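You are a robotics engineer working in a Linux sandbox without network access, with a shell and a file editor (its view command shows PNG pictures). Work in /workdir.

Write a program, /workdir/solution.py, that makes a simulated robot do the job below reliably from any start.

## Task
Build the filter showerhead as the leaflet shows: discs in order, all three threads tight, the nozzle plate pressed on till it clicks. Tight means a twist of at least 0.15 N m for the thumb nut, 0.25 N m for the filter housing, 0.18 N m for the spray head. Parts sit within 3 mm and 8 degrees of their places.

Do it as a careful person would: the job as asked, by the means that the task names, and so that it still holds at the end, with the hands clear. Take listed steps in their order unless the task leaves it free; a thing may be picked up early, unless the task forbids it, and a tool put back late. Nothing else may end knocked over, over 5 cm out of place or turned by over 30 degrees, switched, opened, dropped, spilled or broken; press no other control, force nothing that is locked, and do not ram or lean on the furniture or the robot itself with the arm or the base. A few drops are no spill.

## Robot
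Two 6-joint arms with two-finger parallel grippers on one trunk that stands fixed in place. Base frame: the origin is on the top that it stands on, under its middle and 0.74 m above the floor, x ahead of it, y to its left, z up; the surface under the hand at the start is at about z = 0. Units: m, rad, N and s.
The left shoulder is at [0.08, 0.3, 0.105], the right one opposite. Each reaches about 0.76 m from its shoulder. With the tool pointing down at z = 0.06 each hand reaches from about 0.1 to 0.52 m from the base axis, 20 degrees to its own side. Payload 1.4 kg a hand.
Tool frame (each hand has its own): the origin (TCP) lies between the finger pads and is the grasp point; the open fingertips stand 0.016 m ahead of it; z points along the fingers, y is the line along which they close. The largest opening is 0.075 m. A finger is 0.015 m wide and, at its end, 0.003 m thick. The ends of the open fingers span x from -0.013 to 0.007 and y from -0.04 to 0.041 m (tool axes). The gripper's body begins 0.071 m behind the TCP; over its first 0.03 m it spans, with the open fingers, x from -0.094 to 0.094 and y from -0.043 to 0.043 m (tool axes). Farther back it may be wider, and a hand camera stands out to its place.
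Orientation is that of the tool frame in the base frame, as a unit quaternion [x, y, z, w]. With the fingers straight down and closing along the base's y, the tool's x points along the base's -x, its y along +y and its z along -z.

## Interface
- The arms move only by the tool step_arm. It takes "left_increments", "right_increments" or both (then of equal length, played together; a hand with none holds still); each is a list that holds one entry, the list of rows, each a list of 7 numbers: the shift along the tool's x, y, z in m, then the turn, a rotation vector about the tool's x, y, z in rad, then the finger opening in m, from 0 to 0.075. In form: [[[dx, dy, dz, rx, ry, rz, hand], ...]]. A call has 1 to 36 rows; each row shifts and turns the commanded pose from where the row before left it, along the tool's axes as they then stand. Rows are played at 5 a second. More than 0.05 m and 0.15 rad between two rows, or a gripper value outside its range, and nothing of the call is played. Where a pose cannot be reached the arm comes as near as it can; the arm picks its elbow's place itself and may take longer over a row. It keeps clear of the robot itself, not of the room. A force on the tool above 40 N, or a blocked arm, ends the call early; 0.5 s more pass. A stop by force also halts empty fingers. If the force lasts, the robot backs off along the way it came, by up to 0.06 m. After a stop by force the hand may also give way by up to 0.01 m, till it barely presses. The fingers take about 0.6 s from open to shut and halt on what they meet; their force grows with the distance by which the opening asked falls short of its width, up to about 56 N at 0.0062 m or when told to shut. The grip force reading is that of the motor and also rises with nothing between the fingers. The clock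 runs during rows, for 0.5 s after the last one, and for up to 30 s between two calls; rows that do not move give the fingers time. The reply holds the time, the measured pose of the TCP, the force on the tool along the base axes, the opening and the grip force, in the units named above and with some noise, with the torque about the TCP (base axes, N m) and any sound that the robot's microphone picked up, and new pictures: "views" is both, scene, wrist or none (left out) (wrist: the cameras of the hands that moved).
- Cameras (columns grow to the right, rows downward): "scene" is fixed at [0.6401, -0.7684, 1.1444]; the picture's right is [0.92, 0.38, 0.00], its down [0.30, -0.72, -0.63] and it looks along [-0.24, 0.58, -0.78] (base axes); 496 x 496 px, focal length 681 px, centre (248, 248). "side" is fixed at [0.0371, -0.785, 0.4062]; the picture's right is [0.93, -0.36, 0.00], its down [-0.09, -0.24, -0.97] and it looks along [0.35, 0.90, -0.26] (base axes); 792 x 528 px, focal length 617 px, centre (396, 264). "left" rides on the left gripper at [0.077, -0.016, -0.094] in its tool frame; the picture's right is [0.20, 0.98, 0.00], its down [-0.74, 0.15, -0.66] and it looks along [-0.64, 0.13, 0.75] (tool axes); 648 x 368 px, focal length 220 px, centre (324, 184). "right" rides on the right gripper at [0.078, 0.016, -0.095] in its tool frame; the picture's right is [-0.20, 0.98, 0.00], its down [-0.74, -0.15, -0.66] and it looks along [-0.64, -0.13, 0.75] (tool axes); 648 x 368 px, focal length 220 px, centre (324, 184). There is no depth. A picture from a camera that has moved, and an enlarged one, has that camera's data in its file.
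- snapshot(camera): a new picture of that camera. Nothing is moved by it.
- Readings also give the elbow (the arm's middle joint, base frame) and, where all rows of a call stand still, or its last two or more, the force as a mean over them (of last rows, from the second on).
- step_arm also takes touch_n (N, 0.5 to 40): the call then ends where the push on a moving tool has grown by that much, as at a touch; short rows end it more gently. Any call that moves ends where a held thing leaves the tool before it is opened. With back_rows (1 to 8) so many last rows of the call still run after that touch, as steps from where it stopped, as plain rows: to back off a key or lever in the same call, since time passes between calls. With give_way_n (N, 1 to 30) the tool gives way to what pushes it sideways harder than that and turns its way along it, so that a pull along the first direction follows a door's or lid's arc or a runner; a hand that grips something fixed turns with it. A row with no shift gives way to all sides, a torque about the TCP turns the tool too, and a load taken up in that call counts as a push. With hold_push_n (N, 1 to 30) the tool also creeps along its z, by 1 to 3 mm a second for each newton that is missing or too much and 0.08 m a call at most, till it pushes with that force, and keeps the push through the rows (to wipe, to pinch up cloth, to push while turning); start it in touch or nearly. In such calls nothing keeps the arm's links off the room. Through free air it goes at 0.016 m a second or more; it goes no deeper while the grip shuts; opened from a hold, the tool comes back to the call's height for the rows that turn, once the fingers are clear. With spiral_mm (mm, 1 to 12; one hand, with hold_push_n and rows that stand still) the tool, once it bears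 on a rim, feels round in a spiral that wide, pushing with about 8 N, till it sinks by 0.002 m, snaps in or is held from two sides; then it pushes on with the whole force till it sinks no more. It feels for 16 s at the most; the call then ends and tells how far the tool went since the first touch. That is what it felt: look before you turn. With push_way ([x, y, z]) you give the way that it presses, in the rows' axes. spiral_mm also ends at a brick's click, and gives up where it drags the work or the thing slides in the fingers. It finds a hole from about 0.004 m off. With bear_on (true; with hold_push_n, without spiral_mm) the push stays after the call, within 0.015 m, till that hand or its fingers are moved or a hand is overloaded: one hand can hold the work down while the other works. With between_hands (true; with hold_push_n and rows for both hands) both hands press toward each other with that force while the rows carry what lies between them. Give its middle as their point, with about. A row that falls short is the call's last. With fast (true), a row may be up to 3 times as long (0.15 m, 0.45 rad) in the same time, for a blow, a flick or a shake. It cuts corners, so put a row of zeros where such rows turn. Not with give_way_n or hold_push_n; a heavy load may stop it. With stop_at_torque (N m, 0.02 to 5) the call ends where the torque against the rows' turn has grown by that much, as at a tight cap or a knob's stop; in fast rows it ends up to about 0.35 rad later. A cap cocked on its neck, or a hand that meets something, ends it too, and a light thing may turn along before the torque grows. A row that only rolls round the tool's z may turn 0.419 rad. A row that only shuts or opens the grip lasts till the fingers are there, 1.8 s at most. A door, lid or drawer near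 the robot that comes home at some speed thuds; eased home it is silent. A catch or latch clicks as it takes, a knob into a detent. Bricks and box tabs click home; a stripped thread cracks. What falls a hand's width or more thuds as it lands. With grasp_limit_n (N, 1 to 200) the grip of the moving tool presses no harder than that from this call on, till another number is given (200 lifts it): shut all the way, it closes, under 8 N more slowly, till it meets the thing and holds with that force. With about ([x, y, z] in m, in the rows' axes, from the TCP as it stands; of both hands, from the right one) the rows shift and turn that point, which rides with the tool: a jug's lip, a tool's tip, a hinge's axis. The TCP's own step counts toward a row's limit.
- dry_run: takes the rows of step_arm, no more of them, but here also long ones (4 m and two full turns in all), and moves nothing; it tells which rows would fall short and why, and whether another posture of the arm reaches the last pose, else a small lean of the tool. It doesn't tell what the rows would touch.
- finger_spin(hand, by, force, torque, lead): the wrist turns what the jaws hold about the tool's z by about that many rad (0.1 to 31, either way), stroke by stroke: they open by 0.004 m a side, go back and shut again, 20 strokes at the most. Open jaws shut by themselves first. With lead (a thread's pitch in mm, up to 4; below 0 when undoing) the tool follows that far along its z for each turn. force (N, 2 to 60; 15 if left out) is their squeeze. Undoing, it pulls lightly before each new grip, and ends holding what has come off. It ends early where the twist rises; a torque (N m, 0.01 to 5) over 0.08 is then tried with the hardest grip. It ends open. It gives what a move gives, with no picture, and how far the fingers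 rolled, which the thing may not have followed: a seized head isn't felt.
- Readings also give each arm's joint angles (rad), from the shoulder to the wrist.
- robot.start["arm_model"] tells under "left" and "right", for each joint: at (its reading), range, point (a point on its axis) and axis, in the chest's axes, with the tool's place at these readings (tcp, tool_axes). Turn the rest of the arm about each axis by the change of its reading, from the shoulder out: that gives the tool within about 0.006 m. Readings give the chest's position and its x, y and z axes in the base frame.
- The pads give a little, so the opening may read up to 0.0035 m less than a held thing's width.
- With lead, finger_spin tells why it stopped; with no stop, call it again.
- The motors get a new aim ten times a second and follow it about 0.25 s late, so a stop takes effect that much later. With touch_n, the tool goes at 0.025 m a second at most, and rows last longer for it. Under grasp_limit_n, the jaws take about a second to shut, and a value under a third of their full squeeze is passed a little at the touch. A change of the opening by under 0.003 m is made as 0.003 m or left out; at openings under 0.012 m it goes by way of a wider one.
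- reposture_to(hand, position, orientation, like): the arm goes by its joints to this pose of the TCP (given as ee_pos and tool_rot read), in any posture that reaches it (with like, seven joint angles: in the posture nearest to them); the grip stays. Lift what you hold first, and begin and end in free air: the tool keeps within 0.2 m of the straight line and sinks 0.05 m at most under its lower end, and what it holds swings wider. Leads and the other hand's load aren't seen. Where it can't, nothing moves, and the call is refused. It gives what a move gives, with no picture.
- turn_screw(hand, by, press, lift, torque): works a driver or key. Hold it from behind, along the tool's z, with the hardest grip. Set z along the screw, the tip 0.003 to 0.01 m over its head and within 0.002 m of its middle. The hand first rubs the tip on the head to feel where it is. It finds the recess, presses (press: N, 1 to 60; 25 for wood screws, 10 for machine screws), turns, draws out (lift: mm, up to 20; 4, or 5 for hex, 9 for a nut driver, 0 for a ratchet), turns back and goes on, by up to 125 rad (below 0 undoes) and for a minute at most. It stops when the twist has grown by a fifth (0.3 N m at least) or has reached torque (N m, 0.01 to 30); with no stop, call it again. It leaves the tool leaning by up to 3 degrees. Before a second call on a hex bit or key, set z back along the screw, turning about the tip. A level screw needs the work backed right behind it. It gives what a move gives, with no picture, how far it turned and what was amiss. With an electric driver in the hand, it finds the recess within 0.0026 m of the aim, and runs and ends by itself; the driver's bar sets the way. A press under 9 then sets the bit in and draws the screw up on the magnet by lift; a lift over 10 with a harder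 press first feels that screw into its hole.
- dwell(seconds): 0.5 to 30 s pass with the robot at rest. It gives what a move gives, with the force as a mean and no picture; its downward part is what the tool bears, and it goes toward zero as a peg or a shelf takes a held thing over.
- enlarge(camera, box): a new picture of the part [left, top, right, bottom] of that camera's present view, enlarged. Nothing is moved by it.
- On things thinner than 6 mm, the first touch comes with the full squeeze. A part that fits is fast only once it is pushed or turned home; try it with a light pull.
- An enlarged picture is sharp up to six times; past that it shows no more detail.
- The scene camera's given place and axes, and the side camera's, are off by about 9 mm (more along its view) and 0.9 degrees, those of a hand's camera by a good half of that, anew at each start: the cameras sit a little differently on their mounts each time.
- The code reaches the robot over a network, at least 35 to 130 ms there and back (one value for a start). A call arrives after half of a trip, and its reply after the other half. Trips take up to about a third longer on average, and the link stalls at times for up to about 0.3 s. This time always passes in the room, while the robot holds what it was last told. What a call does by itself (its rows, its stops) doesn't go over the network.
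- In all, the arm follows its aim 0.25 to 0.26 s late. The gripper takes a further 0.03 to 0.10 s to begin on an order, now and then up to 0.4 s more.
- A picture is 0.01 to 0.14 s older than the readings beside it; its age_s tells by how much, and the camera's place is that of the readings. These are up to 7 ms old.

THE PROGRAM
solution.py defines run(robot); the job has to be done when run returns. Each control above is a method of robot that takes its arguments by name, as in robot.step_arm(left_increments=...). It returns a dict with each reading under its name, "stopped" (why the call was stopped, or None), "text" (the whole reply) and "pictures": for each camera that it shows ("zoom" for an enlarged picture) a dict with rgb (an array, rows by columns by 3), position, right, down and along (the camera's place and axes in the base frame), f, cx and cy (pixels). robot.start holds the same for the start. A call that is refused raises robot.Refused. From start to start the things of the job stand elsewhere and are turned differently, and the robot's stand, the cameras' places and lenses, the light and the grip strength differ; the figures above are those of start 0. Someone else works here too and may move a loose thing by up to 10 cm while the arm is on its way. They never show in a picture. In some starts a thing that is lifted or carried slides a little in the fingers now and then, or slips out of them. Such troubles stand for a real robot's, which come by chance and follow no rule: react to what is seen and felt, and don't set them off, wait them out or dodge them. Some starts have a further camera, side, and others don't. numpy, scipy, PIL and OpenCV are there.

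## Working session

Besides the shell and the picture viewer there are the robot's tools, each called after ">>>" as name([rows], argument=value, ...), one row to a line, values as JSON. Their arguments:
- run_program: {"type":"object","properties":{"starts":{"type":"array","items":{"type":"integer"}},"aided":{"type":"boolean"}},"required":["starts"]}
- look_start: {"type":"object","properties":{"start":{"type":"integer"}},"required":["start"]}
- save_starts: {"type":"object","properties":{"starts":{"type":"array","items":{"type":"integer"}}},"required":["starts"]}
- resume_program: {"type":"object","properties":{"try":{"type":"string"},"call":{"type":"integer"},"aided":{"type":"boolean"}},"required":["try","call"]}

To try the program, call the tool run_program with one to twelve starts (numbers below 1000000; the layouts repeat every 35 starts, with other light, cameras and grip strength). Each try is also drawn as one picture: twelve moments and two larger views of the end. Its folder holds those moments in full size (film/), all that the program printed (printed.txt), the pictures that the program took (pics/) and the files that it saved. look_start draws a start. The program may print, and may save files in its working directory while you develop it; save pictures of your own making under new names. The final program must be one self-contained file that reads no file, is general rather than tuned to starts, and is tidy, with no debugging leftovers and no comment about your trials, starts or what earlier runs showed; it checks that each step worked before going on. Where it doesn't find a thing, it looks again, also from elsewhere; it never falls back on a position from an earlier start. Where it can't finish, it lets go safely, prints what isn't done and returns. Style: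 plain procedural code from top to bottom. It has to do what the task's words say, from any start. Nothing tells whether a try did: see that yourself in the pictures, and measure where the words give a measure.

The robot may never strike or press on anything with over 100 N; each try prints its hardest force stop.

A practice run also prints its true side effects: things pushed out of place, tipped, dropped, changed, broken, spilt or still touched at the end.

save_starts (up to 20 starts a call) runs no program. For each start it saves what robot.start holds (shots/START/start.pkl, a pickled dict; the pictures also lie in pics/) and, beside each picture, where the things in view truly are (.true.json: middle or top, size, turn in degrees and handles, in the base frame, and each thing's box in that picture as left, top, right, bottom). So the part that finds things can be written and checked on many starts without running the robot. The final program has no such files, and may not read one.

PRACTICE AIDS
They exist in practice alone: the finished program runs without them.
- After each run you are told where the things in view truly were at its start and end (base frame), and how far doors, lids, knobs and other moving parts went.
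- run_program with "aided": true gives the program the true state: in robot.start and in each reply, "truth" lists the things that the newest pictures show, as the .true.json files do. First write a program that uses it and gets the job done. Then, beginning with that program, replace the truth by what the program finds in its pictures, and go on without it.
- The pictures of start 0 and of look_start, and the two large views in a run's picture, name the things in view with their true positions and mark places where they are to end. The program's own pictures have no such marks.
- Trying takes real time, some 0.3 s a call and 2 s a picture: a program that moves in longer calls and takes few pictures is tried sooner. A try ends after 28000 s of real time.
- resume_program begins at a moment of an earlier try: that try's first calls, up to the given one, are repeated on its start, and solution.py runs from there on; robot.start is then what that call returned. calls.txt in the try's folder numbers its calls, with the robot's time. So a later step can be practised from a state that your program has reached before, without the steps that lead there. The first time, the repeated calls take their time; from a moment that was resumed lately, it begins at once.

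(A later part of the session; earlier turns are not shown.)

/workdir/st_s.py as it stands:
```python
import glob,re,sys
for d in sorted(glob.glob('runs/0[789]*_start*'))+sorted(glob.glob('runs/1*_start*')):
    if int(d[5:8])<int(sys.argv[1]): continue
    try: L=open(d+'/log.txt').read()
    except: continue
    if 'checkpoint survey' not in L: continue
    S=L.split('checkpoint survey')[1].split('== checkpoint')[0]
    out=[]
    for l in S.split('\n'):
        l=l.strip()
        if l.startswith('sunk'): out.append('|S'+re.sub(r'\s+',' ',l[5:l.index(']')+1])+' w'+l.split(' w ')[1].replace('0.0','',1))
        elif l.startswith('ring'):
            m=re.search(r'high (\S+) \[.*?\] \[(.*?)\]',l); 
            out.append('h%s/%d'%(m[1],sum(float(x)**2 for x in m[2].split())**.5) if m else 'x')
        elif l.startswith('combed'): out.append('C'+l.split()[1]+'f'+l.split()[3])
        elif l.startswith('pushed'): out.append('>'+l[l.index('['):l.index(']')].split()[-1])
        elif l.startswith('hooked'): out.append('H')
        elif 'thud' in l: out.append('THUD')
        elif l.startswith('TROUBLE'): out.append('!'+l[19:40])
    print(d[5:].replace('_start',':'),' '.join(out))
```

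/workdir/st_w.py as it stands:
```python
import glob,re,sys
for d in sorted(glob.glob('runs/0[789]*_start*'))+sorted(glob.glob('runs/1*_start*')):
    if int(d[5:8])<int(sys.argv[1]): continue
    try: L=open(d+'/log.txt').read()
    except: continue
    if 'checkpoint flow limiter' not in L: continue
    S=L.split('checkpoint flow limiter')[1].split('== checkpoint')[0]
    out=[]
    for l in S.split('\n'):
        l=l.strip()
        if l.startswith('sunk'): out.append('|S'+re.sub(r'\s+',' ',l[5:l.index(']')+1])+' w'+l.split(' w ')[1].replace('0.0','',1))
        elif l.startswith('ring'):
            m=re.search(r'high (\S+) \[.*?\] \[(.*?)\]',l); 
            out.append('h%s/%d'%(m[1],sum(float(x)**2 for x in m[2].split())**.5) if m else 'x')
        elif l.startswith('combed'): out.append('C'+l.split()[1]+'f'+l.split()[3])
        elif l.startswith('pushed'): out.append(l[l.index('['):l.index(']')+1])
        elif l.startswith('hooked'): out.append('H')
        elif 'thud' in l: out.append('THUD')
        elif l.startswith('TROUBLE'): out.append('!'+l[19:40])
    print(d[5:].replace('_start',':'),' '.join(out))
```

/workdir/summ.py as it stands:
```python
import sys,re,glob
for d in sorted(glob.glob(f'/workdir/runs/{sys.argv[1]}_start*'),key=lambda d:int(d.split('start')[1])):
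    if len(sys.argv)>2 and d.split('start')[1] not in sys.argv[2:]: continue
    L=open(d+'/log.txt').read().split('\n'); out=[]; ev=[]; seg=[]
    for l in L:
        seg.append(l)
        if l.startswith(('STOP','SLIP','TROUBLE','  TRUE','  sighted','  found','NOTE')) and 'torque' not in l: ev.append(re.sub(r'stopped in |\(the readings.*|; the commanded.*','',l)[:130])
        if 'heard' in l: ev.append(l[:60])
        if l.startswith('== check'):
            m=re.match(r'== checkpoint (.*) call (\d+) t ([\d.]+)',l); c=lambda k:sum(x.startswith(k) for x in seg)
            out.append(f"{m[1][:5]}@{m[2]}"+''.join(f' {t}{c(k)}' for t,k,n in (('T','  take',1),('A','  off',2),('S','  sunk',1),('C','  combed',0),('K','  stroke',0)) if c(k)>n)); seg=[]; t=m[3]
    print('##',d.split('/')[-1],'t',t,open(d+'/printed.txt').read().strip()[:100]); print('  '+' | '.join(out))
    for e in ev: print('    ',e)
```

>>> run_program(starts=[1199,1201,1203,1204,1205,1206])

```text
start 1199: the program ran to its end; ended at 2086 s after 1286 calls; force stops 0; side effects: none; picture: runs/106_start1199/film.png
truly, at the start (base frame, m): housing seal middle [0.346, -0.119, 0.02], turned -89.0 degrees; mesh screen middle [0.34, 0.195, 0.004], turned -154.0 degrees; copper filter disc middle [0.394, 0.28, 0.007], turned -85.0 degrees; calcium filter disc middle [0.191, 0.094, 0.007], turned -14.0 degrees; carbon filter disc middle [0.565, -0.053, 0.007], turned 65.0 degrees; clay filter disc middle [0.498, 0.024, 0.007], turned 22.0 degrees; zeolite filter disc middle [0.495, 0.127, 0.007], turned -103.0 degrees; mesh screen middle [0.51, 0.264, 0.004], turned 172.0 degrees; flow limiter middle [0.426, -0.112, 0.01], turned 20.0 degrees; rubber washer middle [0.34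, -0.18, 0.02], turned -90.0 degrees; thumb nut middle [0.276, 0.426, 0.007], turned -47.0 degrees; filter housing middle [0.289, -0.296, 0.029], turned -145.0 degrees; spray head middle [0.284, 0.009, 0.031], turned 107.0 degrees; nozzle plate middle [0.538, -0.238, 0.007], turned 52.0 degrees; leaflet middle [0.685, 0.299, 0.133], turned -86.0 degrees; masking tape middle [0.73, -0.51, 0.013], turned -95.0 degrees
truly, at the end (base frame, m): housing seal middle [0.41, 0.05, 0.063], turned -90.0 degrees; mesh screen middle [0.41, 0.05, 0.078], turned -172.0 degrees; copper filter disc middle [0.41, 0.049, 0.088], turned -114.0 degrees; calcium filter disc middle [0.41, 0.049, 0.101], turned 4.0 degrees; carbon filter disc middle [0.411, 0.05, 0.114], turned 40.0 degrees; clay filter disc middle [0.411, 0.05, 0.127], turned -22.0 degrees; zeolite filter disc middle [0.41, 0.049, 0.14], turned -63.0 degrees; mesh screen middle [0.41, 0.049, 0.151], turned 138.0 degrees; flow limiter middle [0.41, 0.05, 0.195], turned 15.0 degrees; rubber washer middle [0.41, 0.05, 0.198], turned 24.0 degrees; thumb nut middle [0.41, 0.05, 0.161], turned -121.0 degrees; filter housing middle [0.41, 0.05, 0.131], turned 132.0 degrees; spray head middle [0.41, 0.05, 0.214], turned 111.0 degrees; nozzle plate middle [0.41, 0.05, 0.243], turned 82.0 degrees

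start 1201: the program ran to its end; ended at 2118 s after 1278 calls; force stops 0; side effects: none; picture: runs/106_start1201/film.png
truly, at the start (base frame, m): housing seal middle [0.34, -0.115, 0.02], turned -90.0 degrees; mesh screen middle [0.289, 0.281, 0.004], turned 131.0 degrees; copper filter disc middle [0.5, 0.112, 0.007], turned -95.0 degrees; calcium filter disc middle [0.483, -0.094, 0.007], turned -154.0 degrees; carbon filter disc middle [0.385, 0.418, 0.007], turned -93.0 degrees; clay filter disc middle [0.518, 0.376, 0.007], turned 21.0 degrees; zeolite filter disc middle [0.342, 0.193, 0.007], turned -12.0 degrees; mesh screen middle [0.233, 0.074, 0.004], turned -66.0 degrees; flow limiter middle [0.423, -0.103, 0.01], turned 35.0 degrees; rubber washer middle [0.34, -0.18, 0.02], turned -90.0 degrees; thumb nut middle [0.503, 0.222, 0.007], turned 62.0 degrees; filter housing middle [0.35, -0.356, 0.029], turned -175.0 degrees; spray head middle [0.522, 0.003, 0.031], turned 173.0 degrees; nozzle plate middle [0.532, -0.344, 0.007], turned -102.0 degrees; leaflet middle [0.707, 0.242, 0.133], turned -92.0 degrees; masking tape middle [0.73, -0.51, 0.013], turned -95.0 degrees
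truly, at the end (base frame, m): housing seal middle [0.409, 0.049, 0.063], turned -49.0 degrees; mesh screen middle [0.41, 0.049, 0.078], turned 102.0 degrees; copper filter disc middle [0.41, 0.05, 0.088], turned -41.0 degrees; calcium filter disc middle [0.411, 0.05, 0.101], turned -85.0 degrees; carbon filter disc middle [0.411, 0.05, 0.114], turned -149.0 degrees; clay filter disc middle [0.41, 0.049, 0.127], turned -24.0 degrees; zeolite filter disc middle [0.411, 0.05, 0.14], turned -33.0 degrees; mesh screen middle [0.41, 0.049, 0.151], turned -52.0 degrees; flow limiter middle [0.41, 0.05, 0.195], turned 43.0 degrees; rubber washer middle [0.41, 0.049, 0.199], turned -73.0 degrees; thumb nut middle [0.41, 0.05, 0.161], turned 24.0 degrees; filter housing middle [0.41, 0.05, 0.131], turned 157.0 degrees; spray head middle [0.41, 0.05, 0.214], turned -138.0 degrees; nozzle plate middle [0.41, 0.05, 0.243], turned -55.0 degrees

start 1203: the program ran to its end; ended at 2212 s after 1359 calls; force stops 0; side effects: none; picture: runs/106_start1203/film.png
truly, at the start (base frame, m): housing seal middle [0.351, -0.219, 0.019], turned -93.0 degrees; mesh screen middle [0.52, 0.139, 0.004], turned -164.0 degrees; copper filter disc middle [0.49, 0.333, 0.007], turned 81.0 degrees; calcium filter disc middle [0.325, 0.108, 0.007], turned 118.0 degrees; carbon filter disc middle [0.454, 0.245, 0.007], turned -145.0 degrees; clay filter disc middle [0.217, 0.084, 0.007], turned 78.0 degrees; zeolite filter disc middle [0.305, 0.206, 0.007], turned -119.0 degrees; mesh screen middle [0.314, -0.047, 0.004], turned 84.0 degrees; flow limiter middle [0.566, -0.163, 0.01], turned 118.0 degrees; rubber washer middle [0.34, -0.28, 0.02], turned -90.0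 degrees; thumb nut middle [0.536, 0.218, 0.007], turned 102.0 degrees; filter housing middle [0.204, -0.409, 0.029], turned 137.0 degrees; spray head middle [0.524, 0.011, 0.031], turned 78.0 degrees; nozzle plate middle [0.494, -0.117, 0.007], turned -17.0 degrees; leaflet middle [0.697, 0.143, 0.133], turned -91.0 degrees
truly, at the end (base frame, m): housing seal middle [0.41, -0.05, 0.063], turned 4.0 degrees; mesh screen middle [0.411, -0.05, 0.078], turned 168.0 degrees; copper filter disc middle [0.411, -0.05, 0.088], turned -17.0 degrees; calcium filter disc middle [0.41, -0.051, 0.101], turned 115.0 degrees; carbon filter disc middle [0.41, -0.051, 0.114], turned 178.0 degrees; clay filter disc middle [0.41, -0.05, 0.127], turned 87.0 degrees; zeolite filter disc middle [0.411, -0.05, 0.14], turned -149.0 degrees; mesh screen middle [0.41, -0.05, 0.151], turned 112.0 degrees; flow limiter middle [0.41, -0.05, 0.195], turned 145.0 degrees; rubber washer middle [0.41, -0.05, 0.198], turned -39.0 degrees; thumb nut middle [0.41, -0.05, 0.161], turned 61.0 degrees; filter housing middle [0.41, -0.05, 0.131], turned -155.0 degrees; spray head middle [0.41, -0.05, 0.214], turned 102.0 degrees; nozzle plate middle [0.41, -0.05, 0.243], turned -71.0 degrees

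start 1204: the program ran to its end; ended at 2367 s after 1428 calls; force stops 0; side effects: none; picture: runs/106_start1204/film.png
truly, at the start (base frame, m): housing seal middle [0.29, -0.165, 0.02], turned -90.0 degrees; mesh screen middle [0.368, -0.132, 0.004], turned -132.0 degrees; copper filter disc middle [0.274, 0.214, 0.007], turned 71.0 degrees; calcium filter disc middle [0.263, -0.05, 0.007], turned 98.0 degrees; carbon filter disc middle [0.336, 0.399, 0.007], turned -124.0 degrees; clay filter disc middle [0.195, 0.368, 0.007], turned -157.0 degrees; zeolite filter disc middle [0.445, 0.186, 0.007], turned 177.0 degrees; mesh screen middle [0.4, 0.306, 0.004], turned -34.0 degrees; flow limiter middle [0.527, -0.029, 0.01], turned -22.0 degrees; rubber washer middle [0.303, -0.231, 0.016], turned -89.0 degrees; thumb nut middle [0.37, 0.216, 0.007], turned 33.0 degrees; filter housing middle [0.595, -0.367, 0.029], turned -82.0 degrees; spray head middle [0.238, 0.04, 0.031], turned 164.0 degrees; nozzle plate middle [0.457, -0.195, 0.007], turned 102.0 degrees; leaflet middle [0.659, 0.27, 0.133], turned -91.0 degrees; masking tape middle [0.68, -0.56, 0.013], turned -95.0 degrees
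truly, at the end (base frame, m): housing seal middle [0.359, 0.0, 0.063], turned -48.0 degrees; mesh screen middle [0.361, 0.0, 0.151], turned -128.0 degrees; copper filter disc middle [0.36, -0.001, 0.088], turned 42.0 degrees; calcium filter disc middle [0.36, 0.0, 0.101], turned 72.0 degrees; carbon filter disc middle [0.36, -0.001, 0.114], turned 170.0 degrees; clay filter disc middle [0.36, -0.001, 0.127], turned 74.0 degrees; zeolite filter disc middle [0.36, -0.001, 0.14], turned 146.0 degrees; mesh screen middle [0.361, 0.0, 0.078], turned -97.0 degrees; flow limiter middle [0.36, 0.0, 0.195], turned -10.0 degrees; rubber washer middle [0.36, -0.001, 0.198], turned -71.0 degrees; thumb nut middle [0.36, 0.0, 0.161], turned -8.0 degrees; filter housing middle [0.36, 0.0, 0.131], turned -149.0 degrees; spray head middle [0.36, 0.0, 0.214], turned 129.0 degrees; nozzle plate middle [0.36, 0.0, 0.243], turned 101.0 degrees; leaflet middle [0.659, 0.27, 0.133], turned -91.0 degrees

start 1205: the program ran to its end; ended at 2390 s after 1450 calls; force stops 0; side effects: none; picture: runs/106_start1205/film.png
truly, at the start (base frame, m): housing seal middle [0.34, -0.115, 0.02], turned -90.0 degrees; mesh screen middle [0.219, 0.156, 0.004], turned -144.0 degrees; copper filter disc middle [0.512, 0.359, 0.007], turned 34.0 degrees; calcium filter disc middle [0.254, 0.237, 0.007], turned 141.0 degrees; carbon filter disc middle [0.349, 0.166, 0.007], turned -123.0 degrees; clay filter disc middle [0.453, 0.176, 0.007], turned 174.0 degrees; zeolite filter disc middle [0.54, 0.057, 0.007], turned 126.0 degrees; mesh screen middle [0.274, 0.073, 0.004], turned -34.0 degrees; flow limiter middle [0.46, -0.172, 0.01], turned -115.0 degrees; rubber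 washer middle [0.34, -0.182, 0.019], turned -94.0 degrees; thumb nut middle [0.483, 0.247, 0.007], turned -67.0 degrees; filter housing middle [0.481, -0.367, 0.029], turned -103.0 degrees; spray head middle [0.517, -0.057, 0.031], turned 151.0 degrees; nozzle plate middle [0.302, -0.031, 0.007], turned -41.0 degrees; leaflet middle [0.709, 0.274, 0.133], turned -90.0 degrees; masking tape middle [0.73, -0.51, 0.013], turned -95.0 degrees
truly, at the end (base frame, m): housing seal middle [0.41, 0.05, 0.063], turned -119.0 degrees; mesh screen middle [0.411, 0.05, 0.151], turned -113.0 degrees; copper filter disc middle [0.41, 0.049, 0.089], turned -13.0 degrees; calcium filter disc middle [0.41, 0.05, 0.101], turned 164.0 degrees; carbon filter disc middle [0.41, 0.049, 0.114], turned -144.0 degrees; clay filter disc middle [0.411, 0.05, 0.127], turned 146.0 degrees; zeolite filter disc middle [0.41, 0.05, 0.14], turned 120.0 degrees; mesh screen middle [0.41, 0.05, 0.078], turned -21.0 degrees; flow limiter middle [0.41, 0.05, 0.195], turned -103.0 degrees; rubber washer middle [0.41, 0.05, 0.199], turned 53.0 degrees; thumb nut middle [0.41, 0.05, 0.161], turned -117.0 degrees; filter housing middle [0.41, 0.05, 0.131], turned -132.0 degrees; spray head middle [0.41, 0.05, 0.214], turned -154.0 degrees; nozzle plate middle [0.41, 0.05, 0.243], turned -23.0 degrees
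A mishap: the washer slipped out of the fingers.
A mishap: the spray head slipped out of the fingers.

start 1206: the program ran to its end; ended at 2177 s after 1298 calls; force stops 0; side effects: none; picture: runs/106_start1206/film.png
truly, at the start (base frame, m): housing seal middle [0.23, -0.039, 0.02], turned -135.0 degrees; mesh screen middle [0.33, 0.105, 0.004], turned 95.0 degrees; copper filter disc middle [0.488, 0.123, 0.007], turned -64.0 degrees; calcium filter disc middle [0.516, 0.287, 0.007], turned -72.0 degrees; carbon filter disc middle [0.432, 0.189, 0.007], turned 23.0 degrees; clay filter disc middle [0.555, 0.071, 0.007], turned 90.0 degrees; zeolite filter disc middle [0.479, -0.101, 0.007], turned 44.0 degrees; mesh screen middle [0.596, 0.182, 0.004], turned 154.0 degrees; flow limiter middle [0.396, -0.188, 0.01], turned -65.0 degrees; rubber washer middle [0.184, -0.085, 0.02], turned -135.0 degrees; thumb nut middle [0.586, 0.335, 0.007], turned 172.0 degrees; filter housing middle [0.332, -0.091, 0.029], turned -9.0 degrees; spray head middle [0.289, -0.186, 0.031], turned -117.0 degrees; nozzle plate middle [0.153, -0.216, 0.007], turned -16.0 degrees; masking tape middle [0.226, -0.594, 0.013], turned -140.0 degrees; leaflet middle [0.745, -0.039, 0.133], turned -136.0 degrees
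truly, at the end (base frame, m): housing seal middle [0.395, 0.029, 0.063], turned -132.0 degrees; mesh screen middle [0.396, 0.027, 0.151], turned 89.0 degrees; copper filter disc middle [0.397, 0.028, 0.089], turned -84.0 degrees; calcium filter disc middle [0.396, 0.028, 0.101], turned -116.0 degrees; carbon filter disc middle [0.396, 0.028, 0.114], turned -10.0 degrees; clay filter disc middle [0.396, 0.028, 0.127], turned 64.0 degrees; zeolite filter disc middle [0.396, 0.028, 0.14], turned 35.0 degrees; mesh screen middle [0.397, 0.028, 0.078], turned 102.0 degrees; flow limiter middle [0.396, 0.028, 0.195], turned -42.0 degrees; thumb nut middle [0.396, 0.028, 0.161], turned 104.0 degrees; filter housing middle [0.396, 0.028, 0.131], turned -139.0 degrees; spray head middle [0.396, 0.028, 0.214], turned -99.0 degrees; nozzle plate middle [0.396, 0.028, 0.243], turned 68.0 degrees; masking tape middle [0.226, -0.594, 0.013], turned -140.0 degrees
The housing does not sit in its place yet.
The housing does not sit in its place yet.
```

```bash
cd /workdir; python summ.py 106 | grep -v "sighted\|snap"; python st_w.py 106; python st_s.py 106 | cut -c1-400
```

```text
## 106_start1199 t 2085.8 
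  surve@67 | seal@218 C4 | first@261 | coppe@309 | calci@363 | carbo@412 | clay @463 | zeoli@510 | secon@559 | thumb@759 S2 K17 | housi@914 T2 K11 | flow @961 | washe@1051 T2 C1 | spray@1189 K10 | nozzl@1286 T2
## 106_start1201 t 2117.8 
  surve@66 | seal@123 C1 | first@201 T2 | coppe@253 | calci@328 T2 | carbo@376 | clay @426 | zeoli@475 | secon@521 | thumb@743 K20 | housi@929 T2 A3 K12 | flow @962 | washe@1047 T2 C1 | spray@1184 K11 | nozzl@1278 T2
## 106_start1203 t 2211.8 
  surve@66 | seal@191 C3 | first@264 T2 | coppe@336 T2 | calci@434 T3 | carbo@476 | clay @518 | zeoli@560 | secon@617 | thumb@848 S2 K21 | housi@1029 T2 K11 | flow @1076 | washe@1140 | spray@1299 K11 | nozzl@1359
       found 0.83 [239. -81.   7.] [0. 0. 1.]
## 106_start1204 t 2367.1 
  surve@66 | seal@244 C5 | first@328 T2 | coppe@406 T2 | calci@484 T2 | carbo@531 | clay @578 | zeoli@628 | secon@702 T2 | thumb@952 T2 S2 K17 | housi@1110 K11 | flow @1155 | washe@1214 C1 | spray@1360 K10 | nozzl@1428
## 106_start1205 t 2389.8 A mishap: the washer slipped out of the fingers.
A mishap: the spray head slipped out of the fingers
  surve@66 | seal@278 C5 | first@326 | coppe@371 | calci@423 | carbo@470 | clay @520 | zeoli@569 | secon@614 | thumb@847 S3 K20 | housi@994 K11 | flow @1040 | washe@1141 T2 C1 | spray@1378 T4 K12 | nozzl@1450
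     STOP 1054 row 4 (right hand): the held thing left the tool
     TROUBLE the washer slipped out of the fingers
       found 0.65 [ 348. -177.   16.] [-0.03 -0.59  0.81]
     STOP 1157 row 7 (right hand): the held thing left the tool
     TROUBLE the spray head slipped out of the fingers
       found 0.58 [ 537. -190.   31.] [ 0.  0. -1.]
       found 0.65 [ 343. -316.   24.] [-0.04  0.96  0.28]
## 106_start1206 t 2176.8 The housing does not sit in its place yet.
The housing does not sit in its place yet.
  surve@67 | seal@131 C1 | first@201 T2 | coppe@249 | calci@290 | carbo@341 | clay @389 | zeoli@442 | secon@494 | thumb@757 S2 K20 | housi@969 K13 | flow @1015 | washe@1101 T2 C1 | spray@1233 K10 | nozzl@1298
       found 0.69 [627. 100.   4.] [0. 0. 1.]
106:1199 |S[ 0.4 -0.1 206.5] w118 g 6.3 h-0.0/1 C200.9f7.3 [200.2] h-0.1/1
106:1201 |S[ -0.5 0.8 206.5] w115 g 5.0 h6.5/18 C201.0f5.1 [200.4] h-0.2/1
106:1203 |S[ 0.4 0.8 207.8] w136 g 2.8 h13.1/41 H h-0.2/1
106:1204 |S[ -0.3 -1. 207.4] w135 g 2.5 h-0.3/1 C201.1f6.2 [200.6] h0.1/2
106:1205 !slipped out of the fi |S[ 0. -0.3 205.4] w203 g 6.5 h8.8/25 h9.0/26 C202.0f4.9 [201.2] h0.6/2
106:1206 |S[ -0.3 0.1 206.5] w119 g 4.9 h0.1/2 C201.5f6.7 [201.3] h-0.4/1
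106:1199 |S[ 0.1 1.4 76.2] w027 g 22.4 h15.1/14 C78.6f23.2 >70.6 h13.9/13 h13.8/12 C77.3f23.9 >70.6 h12.1/10 h12.1/10 C76.2f24.3 >64.6 h2.8/1 h2.7/2 C67.8f24.5 >64.1 h2.1/1
106:1201 |S[-0.5 -0.5 79.1] w04 g 12.1 h9.8/7 C74.5f24.0 >62.5 h0.1/0
106:1203 |S[ 0.5 -0.4 80.1] w038 g 17.1 h11.8/7 C74.8f24.2 >66.7 h6.5/3 h6.6/4 C70.9f24.3 >66.3 h4.1/2 h4.2/2 C69.0f25.0 >64.0 h1.7/1
106:1204 |S[ 0.1 -0. 79.4] w043 g 12.9 h10.4/6 C72.4f23.9 >65.9 h10.2/7 h10.4/7 C75.0f23.3 >72.4 h10.2/7 h10.2/7 C75.9f23.4 >71.1 h10.0/6 h10.0/6 C75.7f23.7 >64.6 h7.0/6 h7.4/6 C72.2f24.9 >64.5 h2.7/3
106:1205 |S[-1.1 0.7 78.3] w038 g 11.4 h11.9/10 h12.1/10 C75.1f24.3 >72.0 h12.0/10 h11.8/10 C70.9f24.3 >63.7 h11.8/11 h11.8/11 C74.3f23.4 >71.7 h11.7/11 h11.6/11 C74.0f23.5 >63.2 h12.1/12 h11.9/12 C65.7f23.2 >62.8 h0.4/0
106:1206 |S[-0.2 0.1 80.6] w044 g 11.3 h11.3/6 C71.0f24.4 >62.9 h0.0/0
```

```bash
cd /workdir && ls && wc -l src/*.py && cat mkfinal.py && grep -n -i "housing" runs/106_start1206/log.txt | head -60
```

```text
A.lst
B.lst
T0.pkl
W.pkl
a.txt
a1.py
a10.py
a2.py
a3.py
a4.py
a5.py
a6.py
a7.py
a8.py
a9.py
all0.pkl
b.txt
cal1.py
cal2.py
cal3.py
cal4.py
cb.py
dr.py
e.py
e1.py
e10.py
e11.py
e12.py
e13.py
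e14.py
e15.py
e16.py
e17.py
e18.py
e19.py
e2.py
e20.py
e21.py
e22.py
e23.py
e24.py
e25.py
e26.py
e27.py
e28.py
e29.py
e3.py
e30.py
e4.py
e5.py
e50.py
e51.py
e52.py
e53.py
e54.py
e55.py
e6.py
e60.py
e61.py
e7.py
e70.py
e71.py
e72.py
e73.py
e74.py
e75.py
e76.py
e77.py
e78.py
e79.py
e8.py
e9.py
ed.py
ed1.py
ed2.py
ed3.py
ed4.py
err0.pkl
err13.pkl
err20.pkl
err8.pkl
explib.py
f1.txt
f2.txt
f3.txt
feas.py
final.py
fine0.pkl
fine12.pkl
fine13.pkl
fine16.pkl
fine20.pkl
fine24.pkl
fine29.pkl
fine3.pkl
fine30.pkl
fine33.pkl
fine6.pkl
fine8.pkl
geo1.py
id0.pkl
id0b.pkl
id12.pkl
id13.pkl
id16.pkl
id20.pkl
id24.pkl
id29.pkl
id3.pkl
id30.pkl
id33.pkl
id6.pkl
id8.pkl
id_tmp.pkl
kin.py
lib0.py
log.txt
m.png
m1.png
m2.png
m_s.png
m_w.png
mem.py
mk.sh
mkfinal.py
mkres.py
mon.txt
off.py
p1.py
p2.py
p3.py
p4.py
p5.py
pics
plan.py
res.py
ringx.py
rough.pkl
runs
shots
solution.py
src
src_ctx11
src_ctx12
src_ctx13
src_ctx14
src_ctx15
src_ctx16
src_ctx17
src_ctx5
src_ctx6
src_ctx7
src_ctx9
st_s.py
st_s2.py
st_w.py
st_w2.py
start0
sub.py
summ.py
t.py
t1.py
t_a.py
t_abs.py
t_align.py
t_b.py
t_c.py
t_col.py
t_dent.py
t_dry.py
t_ext.py
t_ext2.py
t_ext3.py
t_f.py
t_far.py
t_g.py
t_h.py
t_i.py
t_j.py
t_k.py
t_l.py
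t_l8.py
t_lost.py
t_m.py
t_m8.py
t_m9.py
t_n.py
t_o.py
t_p.py
t_pl.py
t_q.py
t_reach.py
t_ring.py
t_ring2.py
t_s.py
t_seal.py
t_sw.py
t_t.py
t_u.py
t_v.py
t_w.py
t_wall.py
t_x.py
t_y.py
t_z.py
tf.py
tools.py
tops.pkl
tr.py
vis.py
why.py
x0.py
x1.py
x2.py
x3.py
   196 src/a_arm.py
   118 src/b_move.py
   137 src/c_plan.py
    63 src/d_see.py
    55 src/dev.py
   139 src/e_match.py
   107 src/f_colour.py
   122 src/g_calib.py
   119 src/h_find.py
   256 src/i_parts.py
   505 src/j_take.py
   352 src/k_fit.py
   110 src/l_run.py
  2279 total
import glob,re,sys
s=''.join(open(f).read() for f in sorted(glob.glob('/workdir/src/[a-z]_*.py')))
s=''.join(l for l in s.splitlines(True) if not l.rstrip().endswith('# dev'))
open(sys.argv[1] if len(sys.argv)>1 else '/workdir/solution.py','w').write(s.rstrip('\n')+'\n')
for n in re.findall(r'^(?:def |class )?([A-Za-z_]+)(?:\(| =)',s,re.M):
    if len(re.findall(r'\b'+n+r'\b',s))<2: print('unused',n)
print(len(s.splitlines()),'lines; longest',max(map(len,s.splitlines())))
166:housing right 0.32 shift (inf,)
168:  look 760 housing 0.53 [-2.1  0.1 -2.3] [ 0.77 -0.64 -0.01]
169:  look 763 housing 0.58 [ 1.2 -0.8  1.3] [ 0.78 -0.63  0.02]
204:== checkpoint housing call 969 t 1649.9 cpu 136 MB 542 wall 58026
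```

```bash
cd /workdir && cp -r src src_ctx18 && cat src/a_arm.py src/b_move.py
```

```text
from functools import partial

import cv2
import numpy as np
from scipy.optimize import least_squares, linear_sum_assignment
from scipy.spatial.distance import cdist
from scipy.spatial.transform import Rotation

SIDE = {"left": 1, "right": -1}
OTHER = {"left": "right", "right": "left"}
UP = np.array([0.0, 0.0, 1.0])
TABLE = np.array([0.35, 0.05, 0.0])
WIDE = 0.075

# The six joints of an arm: their ranges, their stiffness, the lag that friction gives them, and a raised resting posture.
LOW = np.array([-2.1, -0.9, 0.42, -1.536, -1.536, -2.059])
HIGH = np.array([2.1, 2.059, 3.054, 1.536, 1.536, 2.059])
STIFF = np.array([80, 80, 80, 10, 10, 10])
LAG = np.array([0.004, 0.012, 0.012, 0.011, 0.006, 0.006])
REST = np.array([0.0, -0.55, 1.75, 1.3, 0.0, 0.0])
AXES = (2, 1, 1, 1, 0, 2)
LINKS = np.array([[0.02, 0, 0], [0, 0, 0.264], [-0.06, 0, 0.245], [0, 0, 0.074], [0, 0, 0], [0.044, 0, 0.1663]])
MAST = np.array([(0, 0, 0.01, 0.05), (0, 0, 0.033, 0.05)] + [(-0.3 * max(z - 0.1, 0), 0, z, 0.04) for z in np.arange(0.06, 0.7, 0.04)])

# What makes an arm differ from its readings: joint zeros, joint sag per N m, shift and turn of its foot,
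# shift and turn of its camera. The usual value and the spread of each.
ZERO, SAG, FOOT, LEAN, MOUNT, SKEW = slice(0, 6), slice(6, 12), slice(12, 15), slice(15, 18), slice(18, 21), slice(21, 24)
USUAL = np.r_[np.zeros(6), 0, 0.001, 0.002, 0.008, 0.027, 0, 0, 0, 0.008, 0, -0.008, 0, np.zeros(6)]
SPREAD = np.r_[0.015, 0.02, 0.02, 0.06, 0.035, 0.035, 1e-6, 0.0005, 0.001, 0.003, 0.008, 1e-6,
               [0.015] * 3, [0.009] * 3, [0.007] * 3, [0.008] * 3]

state = {}
errors = {}
aim = {}
opening = {}
load = {}
things = {}
held = {}
built = []
tried = []


class Trouble(Exception):
    """A step that did not work."""


class Missing(Trouble):
    """A part that was looked for everywhere in vain."""


# ---------------------------------------------------------------- geometry

def norm(v):
    return np.linalg.norm(v, axis=-1)


def unit(v):
    return v / (norm(v)[..., None] + 1e-12)


def steps(start, end, size):
    return np.linspace(start, end, int(abs(end - start) / size) + 2)[1:]


def rot(vector):
    return Rotation.from_rotvec(vector).as_matrix()


def rotvec(matrix):
    return Rotation.from_matrix(matrix).as_rotvec()


def turn(axis, angle):
    """Turns about the x, y or z axis, for one angle or an array of them."""
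    angle = np.asarray(angle, float)
    matrix = np.zeros(angle.shape + (3, 3))
    i, j = (axis + 1) % 3, (axis + 2) % 3
    matrix[..., axis, axis] = 1
    matrix[..., i, i] = matrix[..., j, j] = np.cos(angle)
    matrix[..., j, i] = np.sin(angle)
    matrix[..., i, j] = -np.sin(angle)
    return matrix


def apply(matrix, vector):
    return (matrix @ np.asarray(vector)[..., None])[..., 0]


def tool_axes(heading, tilt):
    """The fingers close level; they point down at tilt 0 and rise toward the heading."""
    return turn(2, heading) @ turn(1, np.pi - np.asarray(tilt))


def foot(hand):
    return np.array([0.06, 0.3 * SIDE[hand], 0.105])


def bearing(hand, point):
    way = point - foot(hand)
    return np.arctan2(way[1], way[0])


# ---------------------------------------------------------------- the arms

def chain(hand, q):
    """The places of the joints followed by the TCP, and the axes of each link."""
    points, frames = [np.broadcast_to(foot(hand), q.shape[:-1] + (3,))], [np.eye(3)]
    for j in range(6):
        frames.append(frames[-1] @ turn(AXES[j], q[..., j]))
        points.append(points[-1] + frames[-1] @ LINKS[j])
    return points, frames[1:]


def forward(hand, q):
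    points, frames = chain(hand, q)
    return points[6], frames[5]


def jacobian(hand, q):
    """How the TCP shifts and the tool turns with each joint, one row a joint."""
    points, frames = chain(hand, q)
    axes = np.array([frames[j][:, AXES[j]] for j in range(6)])
    return np.c_[np.cross(axes, points[6] - np.array(points[:6])), axes]


def inverse(hand, p, axes):
    """Joint angles for tool poses; the elbow comes out straight where they are too far."""
    wrist = p - axes @ LINKS[5] - foot(hand)
    swing = np.arctan2(wrist[..., 1], wrist[..., 0])
    local = turn(2, -swing) @ axes
    pitch = (np.arctan2(local[..., 0, 2], local[..., 2, 2]) + 1) % (2 * np.pi) - 1
    out = norm(wrist[..., :2]) - 0.02 - 0.074 * np.sin(pitch)
    up = wrist[..., 2] - 0.074 * np.cos(pitch)
    a, b = 0.264, norm(LINKS[2])
    bend = np.arccos(np.clip((out ** 2 + up ** 2 - a * a - b * b) / (2 * a * b), -1, 1))
    shoulder = np.arctan2(out, up) - np.arctan2(b * np.sin(bend), a + b * np.cos(bend))
    elbow = bend + np.arctan2(0.06, 0.245)
    return np.stack([swing, shoulder, elbow, pitch - shoulder - elbow, -np.arcsin(np.clip(local[..., 1, 2], -1, 1)),
                     np.arctan2(local[..., 1, 0], local[..., 1, 1])], -1)


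def weight_torque(hand, q):
    """The torque that the arm's own weight puts on each joint."""
    points, frames = chain(hand, q)
    masses = [(1, 1.47, (points[1] + points[2]) / 2), (2, 0.98, (points[2] + points[3]) / 2),
              (3, 0.47, (points[3] + points[4]) / 2), (5, 0.9, points[4] + 0.053 * frames[5][..., 2])]
    torque = np.zeros(q.shape)
    for j in range(1, 5):
        lever = sum(mass * (middle - points[j]) for link, mass, middle in masses if link >= j)
        axis = frames[j][..., AXES[j]]
        torque[..., j] = 9.81 * (lever[..., 0] * axis[..., 1] - lever[..., 1] * axis[..., 0])
    return torque


def true_joints(hand, q, e):
    return q + e[ZERO] + e[SAG] * weight_torque(hand, q)


def true_pose(hand, q, e=None):
    """Where the tool really is at these joint readings."""
    e = errors[hand] if e is None else e
    p, axes = forward(hand, true_joints(hand, q, e))
    lean = rot(e[LEAN])
    return foot(hand) + e[FOOT] + (p - foot(hand)) @ lean.T, lean @ axes


def joints_for(hand, p, axes):
    """The joint readings at which the tool really is at this pose."""
    e = errors[hand]
    lean = rot(e[LEAN])
    q = inverse(hand, foot(hand) + (p - foot(hand) - e[FOOT]) @ lean, lean.T @ axes) - e[ZERO]
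    return q - e[SAG] * weight_torque(hand, q)


def slack(q):
    """How far the joints are from the ends of their ranges, and the elbow from being stretched."""
    return np.minimum((q - LOW) * [1, 1, 0.5, 1, 1, 1], HIGH - q).min(-1)


def reading(hand, name):
    return np.array(state["reply"][f"{hand}_{name}"])


def joints(hand):
    j, s = reading(hand, "joint angles"), SIDE[hand]
    q = np.array([-s * j[0], j[1], j[3], j[4], -s * (j[5] - np.pi / 2), -s * j[6]])
    fine = inverse(hand, reading(hand, "ee_pos"), forward(hand, q)[1])
    return fine if np.abs(fine - q).max() < 0.01 else q


def pose(hand):
    return true_pose(hand, joints(hand))


def width(hand):
    return float(reading(hand, "gripper_width"))


# ---------------------------------------------------------------- moving

def command(name, **arguments):
    reply = getattr(state["robot"], name)(**arguments)
    if "left_ee_pos" in reply:
        state["reply"] = reply
    return reply


def rows_to(hand, p, axes, least=1):
    """Rows that take the commanded pose to this one, rounded as the robot rounds them."""
    p0, axes0 = aim[hand]
    count = max(least, int(norm(p - p0) / 0.048) + 1, int(norm(rotvec(axes0.T @ axes)) / 0.145) + 1)
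    rows = []
    for left in range(count, 0, -1):
        shift, spin = np.round((p - p0) @ axes0 / left, 4), np.round(rotvec(axes0.T @ axes) / left, 4)
        p0, axes0 = p0 + axes0 @ shift, axes0 @ rot(spin)
        rows.append([*shift.tolist(), *spin.tolist(), opening[hand]])
    aim[hand] = p0, axes0
    return rows


def still(hand, count):
    return [[0.0] * 6 + [opening[hand]]] * count


def rebase(hand):
    """Makes the commanded pose the measured one, so that it is known again."""
    aim[hand] = forward(hand, joints(hand))
    try:
        command("reposture_to", hand=hand, position=reading(hand, "ee_pos").tolist(),
                orientation=reading(hand, "tool_rot").tolist(), like=reading(hand, "joint angles").tolist())
    except state["robot"].Refused:
        pass


def send(hand, rows, **options):
    """Plays rows, as far as the arm keeps to them, and tells whether nothing stopped it."""
    for first in range(0, len(rows), 36):
        reply = command("step_arm", **{f"{hand}_increments": [rows[first:first + 36]]}, **options)
        if reply["stopped"] or "out of reach" in reply["text"]:
            for each in SIDE:
                rebase(each)
            if len(load[hand]) and "left the tool" in reply["text"]:
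                held["gone"] = True
                raise Trouble(f"the {held['name']} slipped out of the fingers")
            return not reply["stopped"]
    return True


def follow(hand, path, rest=0, push=0.0, **options):
    """Goes through these joint readings, one row each, leading every joint by its lag and bearing down with a push in N."""
    path = np.vstack([joints(hand), path])
    lead, rows = inverse(hand, *aim[hand]) - path[0], []
    for before, q, force in zip(path, path[1:], np.broadcast_to(push, len(path) - 1)):
        lead = np.clip(lead + 4 * (q - before), -LAG, LAG)
        rows += rows_to(hand, *forward(hand, q + lead - force * jacobian(hand, q)[:, 2] / STIFF))
    return send(hand, rows + still(hand, rest), **options)


def settle(hand, p, axes, tolerance=0.0005, tries=10):
    """Nudges the joints through their friction till the tool is at this pose; the last bit is left to the wrist."""
    goal, weights = joints_for(hand, p, axes), np.array([1, 1, 0.4])
    if norm(p - pose(hand)[0]) > 0.004 or np.abs(goal - joints(hand)).max() > 0.04:
        glide(hand, p, axes, 0.004)
    for count in range(tries):
        q, (at, turned) = joints(hand), pose(hand)
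        off, askew, allowed = (p - at) * weights, norm(rotvec(turned.T @ axes)), tolerance * (1 + count / tries)
        if norm(off) < allowed and askew < 0.02:
            return True
        wrist = jacobian(hand, q)[3:5, :3] * weights
        trim = np.linalg.lstsq(wrist.T, off, rcond=None)[0]
        miss = np.r_[0, 0, 0, trim, 0] if norm(off - trim @ wrist) < 0.8 * allowed and askew + norm(trim) < 0.02 else goal - q
        way = np.sign(miss) * (abs(miss) > 0.0007)
        lead = way * (np.maximum(way * (inverse(hand, *aim[hand]) - q), 0.7 * LAG) + abs(miss))
        if not send(hand, rows_to(hand, *forward(hand, q + np.clip(lead, -0.04, 0.04)), 3) + still(hand, 1)):
            break
    return False


def line(start, end, step):
    """Tool poses at even steps along a straight line."""
    spin = rotvec(start[1].T @ end[1])
    count = int(max(norm(end[0] - start[0]) / step, norm(spin) / (5 * step))) + 1
    part = np.arange(1, count + 1)[:, None] / count
    return start[0] + part * (end[0] - start[0]), start[1] @ rot(part * spin)


def glide(hand, p, axes, step=0.012, **options):
    """Moves the tool along a straight line."""
    return follow(hand, joints_for(hand, *line(pose(hand), (p, axes), step)), **options)


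def sink(hand, p, axes, depth=0.012):
    """Lowers the tool to a pose or onto what holds it up; over the last depth, each short move makes up for the one before."""
    left = np.clip(pose(hand)[0][2] - p[2] - 0.002, 0, depth)
    out = unit((p - foot(hand)) * [1, 1, 0])
    across = np.cross(UP, out)
    free, gaps = glide(hand, p + left * UP, axes, 0.003), []
    while free:
        off = p - pose(hand)[0]
        gaps.append(-off[2])
        if gaps[-1] < 0.0006 or (len(gaps) > 8 and gaps[-9] - gaps[-1] < 0.0015):
            break
        step = np.clip(min(left, gaps[-1]), 0.0008, 0.0015)
        left = min(left, gaps[-1]) - step
        shift = 0.6 * (off @ out) * out + (abs(off @ across) > 0.0005) * (off @ across) * across - step * UP
        free = send(hand, rows_to(hand, aim[hand][0] + shift, aim[hand][1]))
    state["gaps"] = np.round(np.array(gaps) * 1000, 1)  # dev


def fingers(hand, to, force=200, step=1.0):
    """Opens or shuts the fingers; given a step, they go by steps of at least that size and pause after each."""
    gaps = np.linspace(width(hand), to, int(abs(to - width(hand)) / step) + 1)[1:-1].repeat(3)
    opening[hand] = round(float(to), 4)
    send(hand, [[0.0] * 6 + [round(gap, 4)] for gap in gaps.tolist()] + still(hand, 2), grasp_limit_n=force)
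```

```bash
cd /workdir && sed -n 160,206p runs/106_start1206/log.txt | cut -c1-220
```

```text
  stroke -85.0 0.29 155.0 154.3 0.0264
STOP 743 stopped in row 2 (left hand): the torque grew by the amount asked; the commanded pose is now the measured one
  twists [0.2  0.26 0.25 0.4 ]
  stroke -40.0 0.4 155.0 154.3 0.0267
  tower 756 left 0.69 [ -0.    0.6 155.6] [ 1.1 -0.9] [ 2.2 -0.9  0.4]
== checkpoint thumb nut call 757 t 1263.2 cpu 131 MB 542 wall 57656
housing right 0.32 shift (inf,)
  take [90.  0.] [286. -50.  28.] [ 0.77 -0.64  0.01]
  look 760 housing 0.53 [-2.1  0.1 -2.3] [ 0.77 -0.64 -0.01]
  look 763 housing 0.58 [ 1.2 -0.8  1.3] [ 0.78 -0.63  0.02]
  at [0.4 0.2 0.4]
  grip n776 F [-0.2 -1.   0.7] w 0.0574 g 52.2
  tower 784 right 0.57 [ -0.9   0.4 160.7] [0.5 0.5] [ 0.4 -1.8 -0.1]
  tower 785 left 0.62 [ -2.8   0.8 160.9] [-0.   0.8] [-0.2 -1.4  0.2]
  off [-1.8 -0.1 -2.2] [0.4 0.4]
  sunk [ -0.5  -1.2 149. ] n798 F [-0.7  0.8 -1.3] w 0.0573 g 52.0
  landed [ 1.2  2.1 71.8] n808 F [3.7 5.4 0.8] w 0.0572 g 50.9
  screw right [ 60.  42. 112.  12.]
  stroke 13.0 0.08 70.7 72.2 0.0573
  stroke 12.0 0.06 70.3 68.4 0.0566
  stroke 13.0 0.02 69.8 66.1 0.0573
  stroke 13.0 0.06 69.4 69.5 0.0566
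  stroke 13.0 0.06 68.9 68.3 0.0569
  stroke 13.0 0.1 68.5 69.3 0.0573
  stroke 13.0 0.03 68.1 68.7 0.0566
  stroke 13.0 -0.01 67.6 65.4 0.0575
  stroke 12.0 0.02 67.2 66.2 0.0566
  stroke 13.0 0.05 66.7 67.1 0.0572
STOP 893 stopped in row 21 (right hand): the torque grew by the amount asked; the commanded pose is now the measured one
  twists [0.18 0.26 0.75 0.7 ]
  stroke 24.0 0.7 66.3 64.4 0.0569
  tower 906 left 0.53 [-2.1  1.3 68.2] [-2.   0.8] [ 0.7 -0.4  0.3]
  tower 909 left 0.49 [-2.1  1.4 66.8] [-3.1  1.6] [ 1.5 -0.1  0.4]
  screw left [  60.  -36.   34. -111.]
STOP 917 stopped in row 2 (left hand): the torque grew by the amount asked; the commanded pose is now the measured one
  twists [0.06 0.14 0.14 0.43 0.2  0.3  0.22 0.41 0.42 0.36 0.39 0.44 0.43]
  stroke 23.0 0.43 66.8 67.7 0.0566
  tower 939 left 0.51 [-2.2  1.3 67. ] [-3.   1.7] [ 1.5 -0.1  0.4]
  tower 942 left 0.48 [-2.1  1.2 66.9] [-3.2  1.5] [ 1.1 -0.3  0.4]
  screw left [  60.  -36.   34. -111.]
STOP 951 stopped in row 2 (left hand): the torque grew by the amount asked; the commanded pose is now the measured one
  twists [0.08 0.21 0.2  0.32 0.35 0.43 0.4  0.49]
  stroke 27.0 0.49 66.9 67.9 0.0565
  tower 968 left 0.53 [-2.1  1.2 67. ] [-3.3  1.5] [ 1.3 -0.1  0.4]
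== checkpoint housing call 969 t 1649.9 cpu 136 MB 542 wall 58026
flow limiter left 0.01 shift (inf,)
  take [ 42. -60.] [ 401. -188.    0.] [0. 0. 1.]
```

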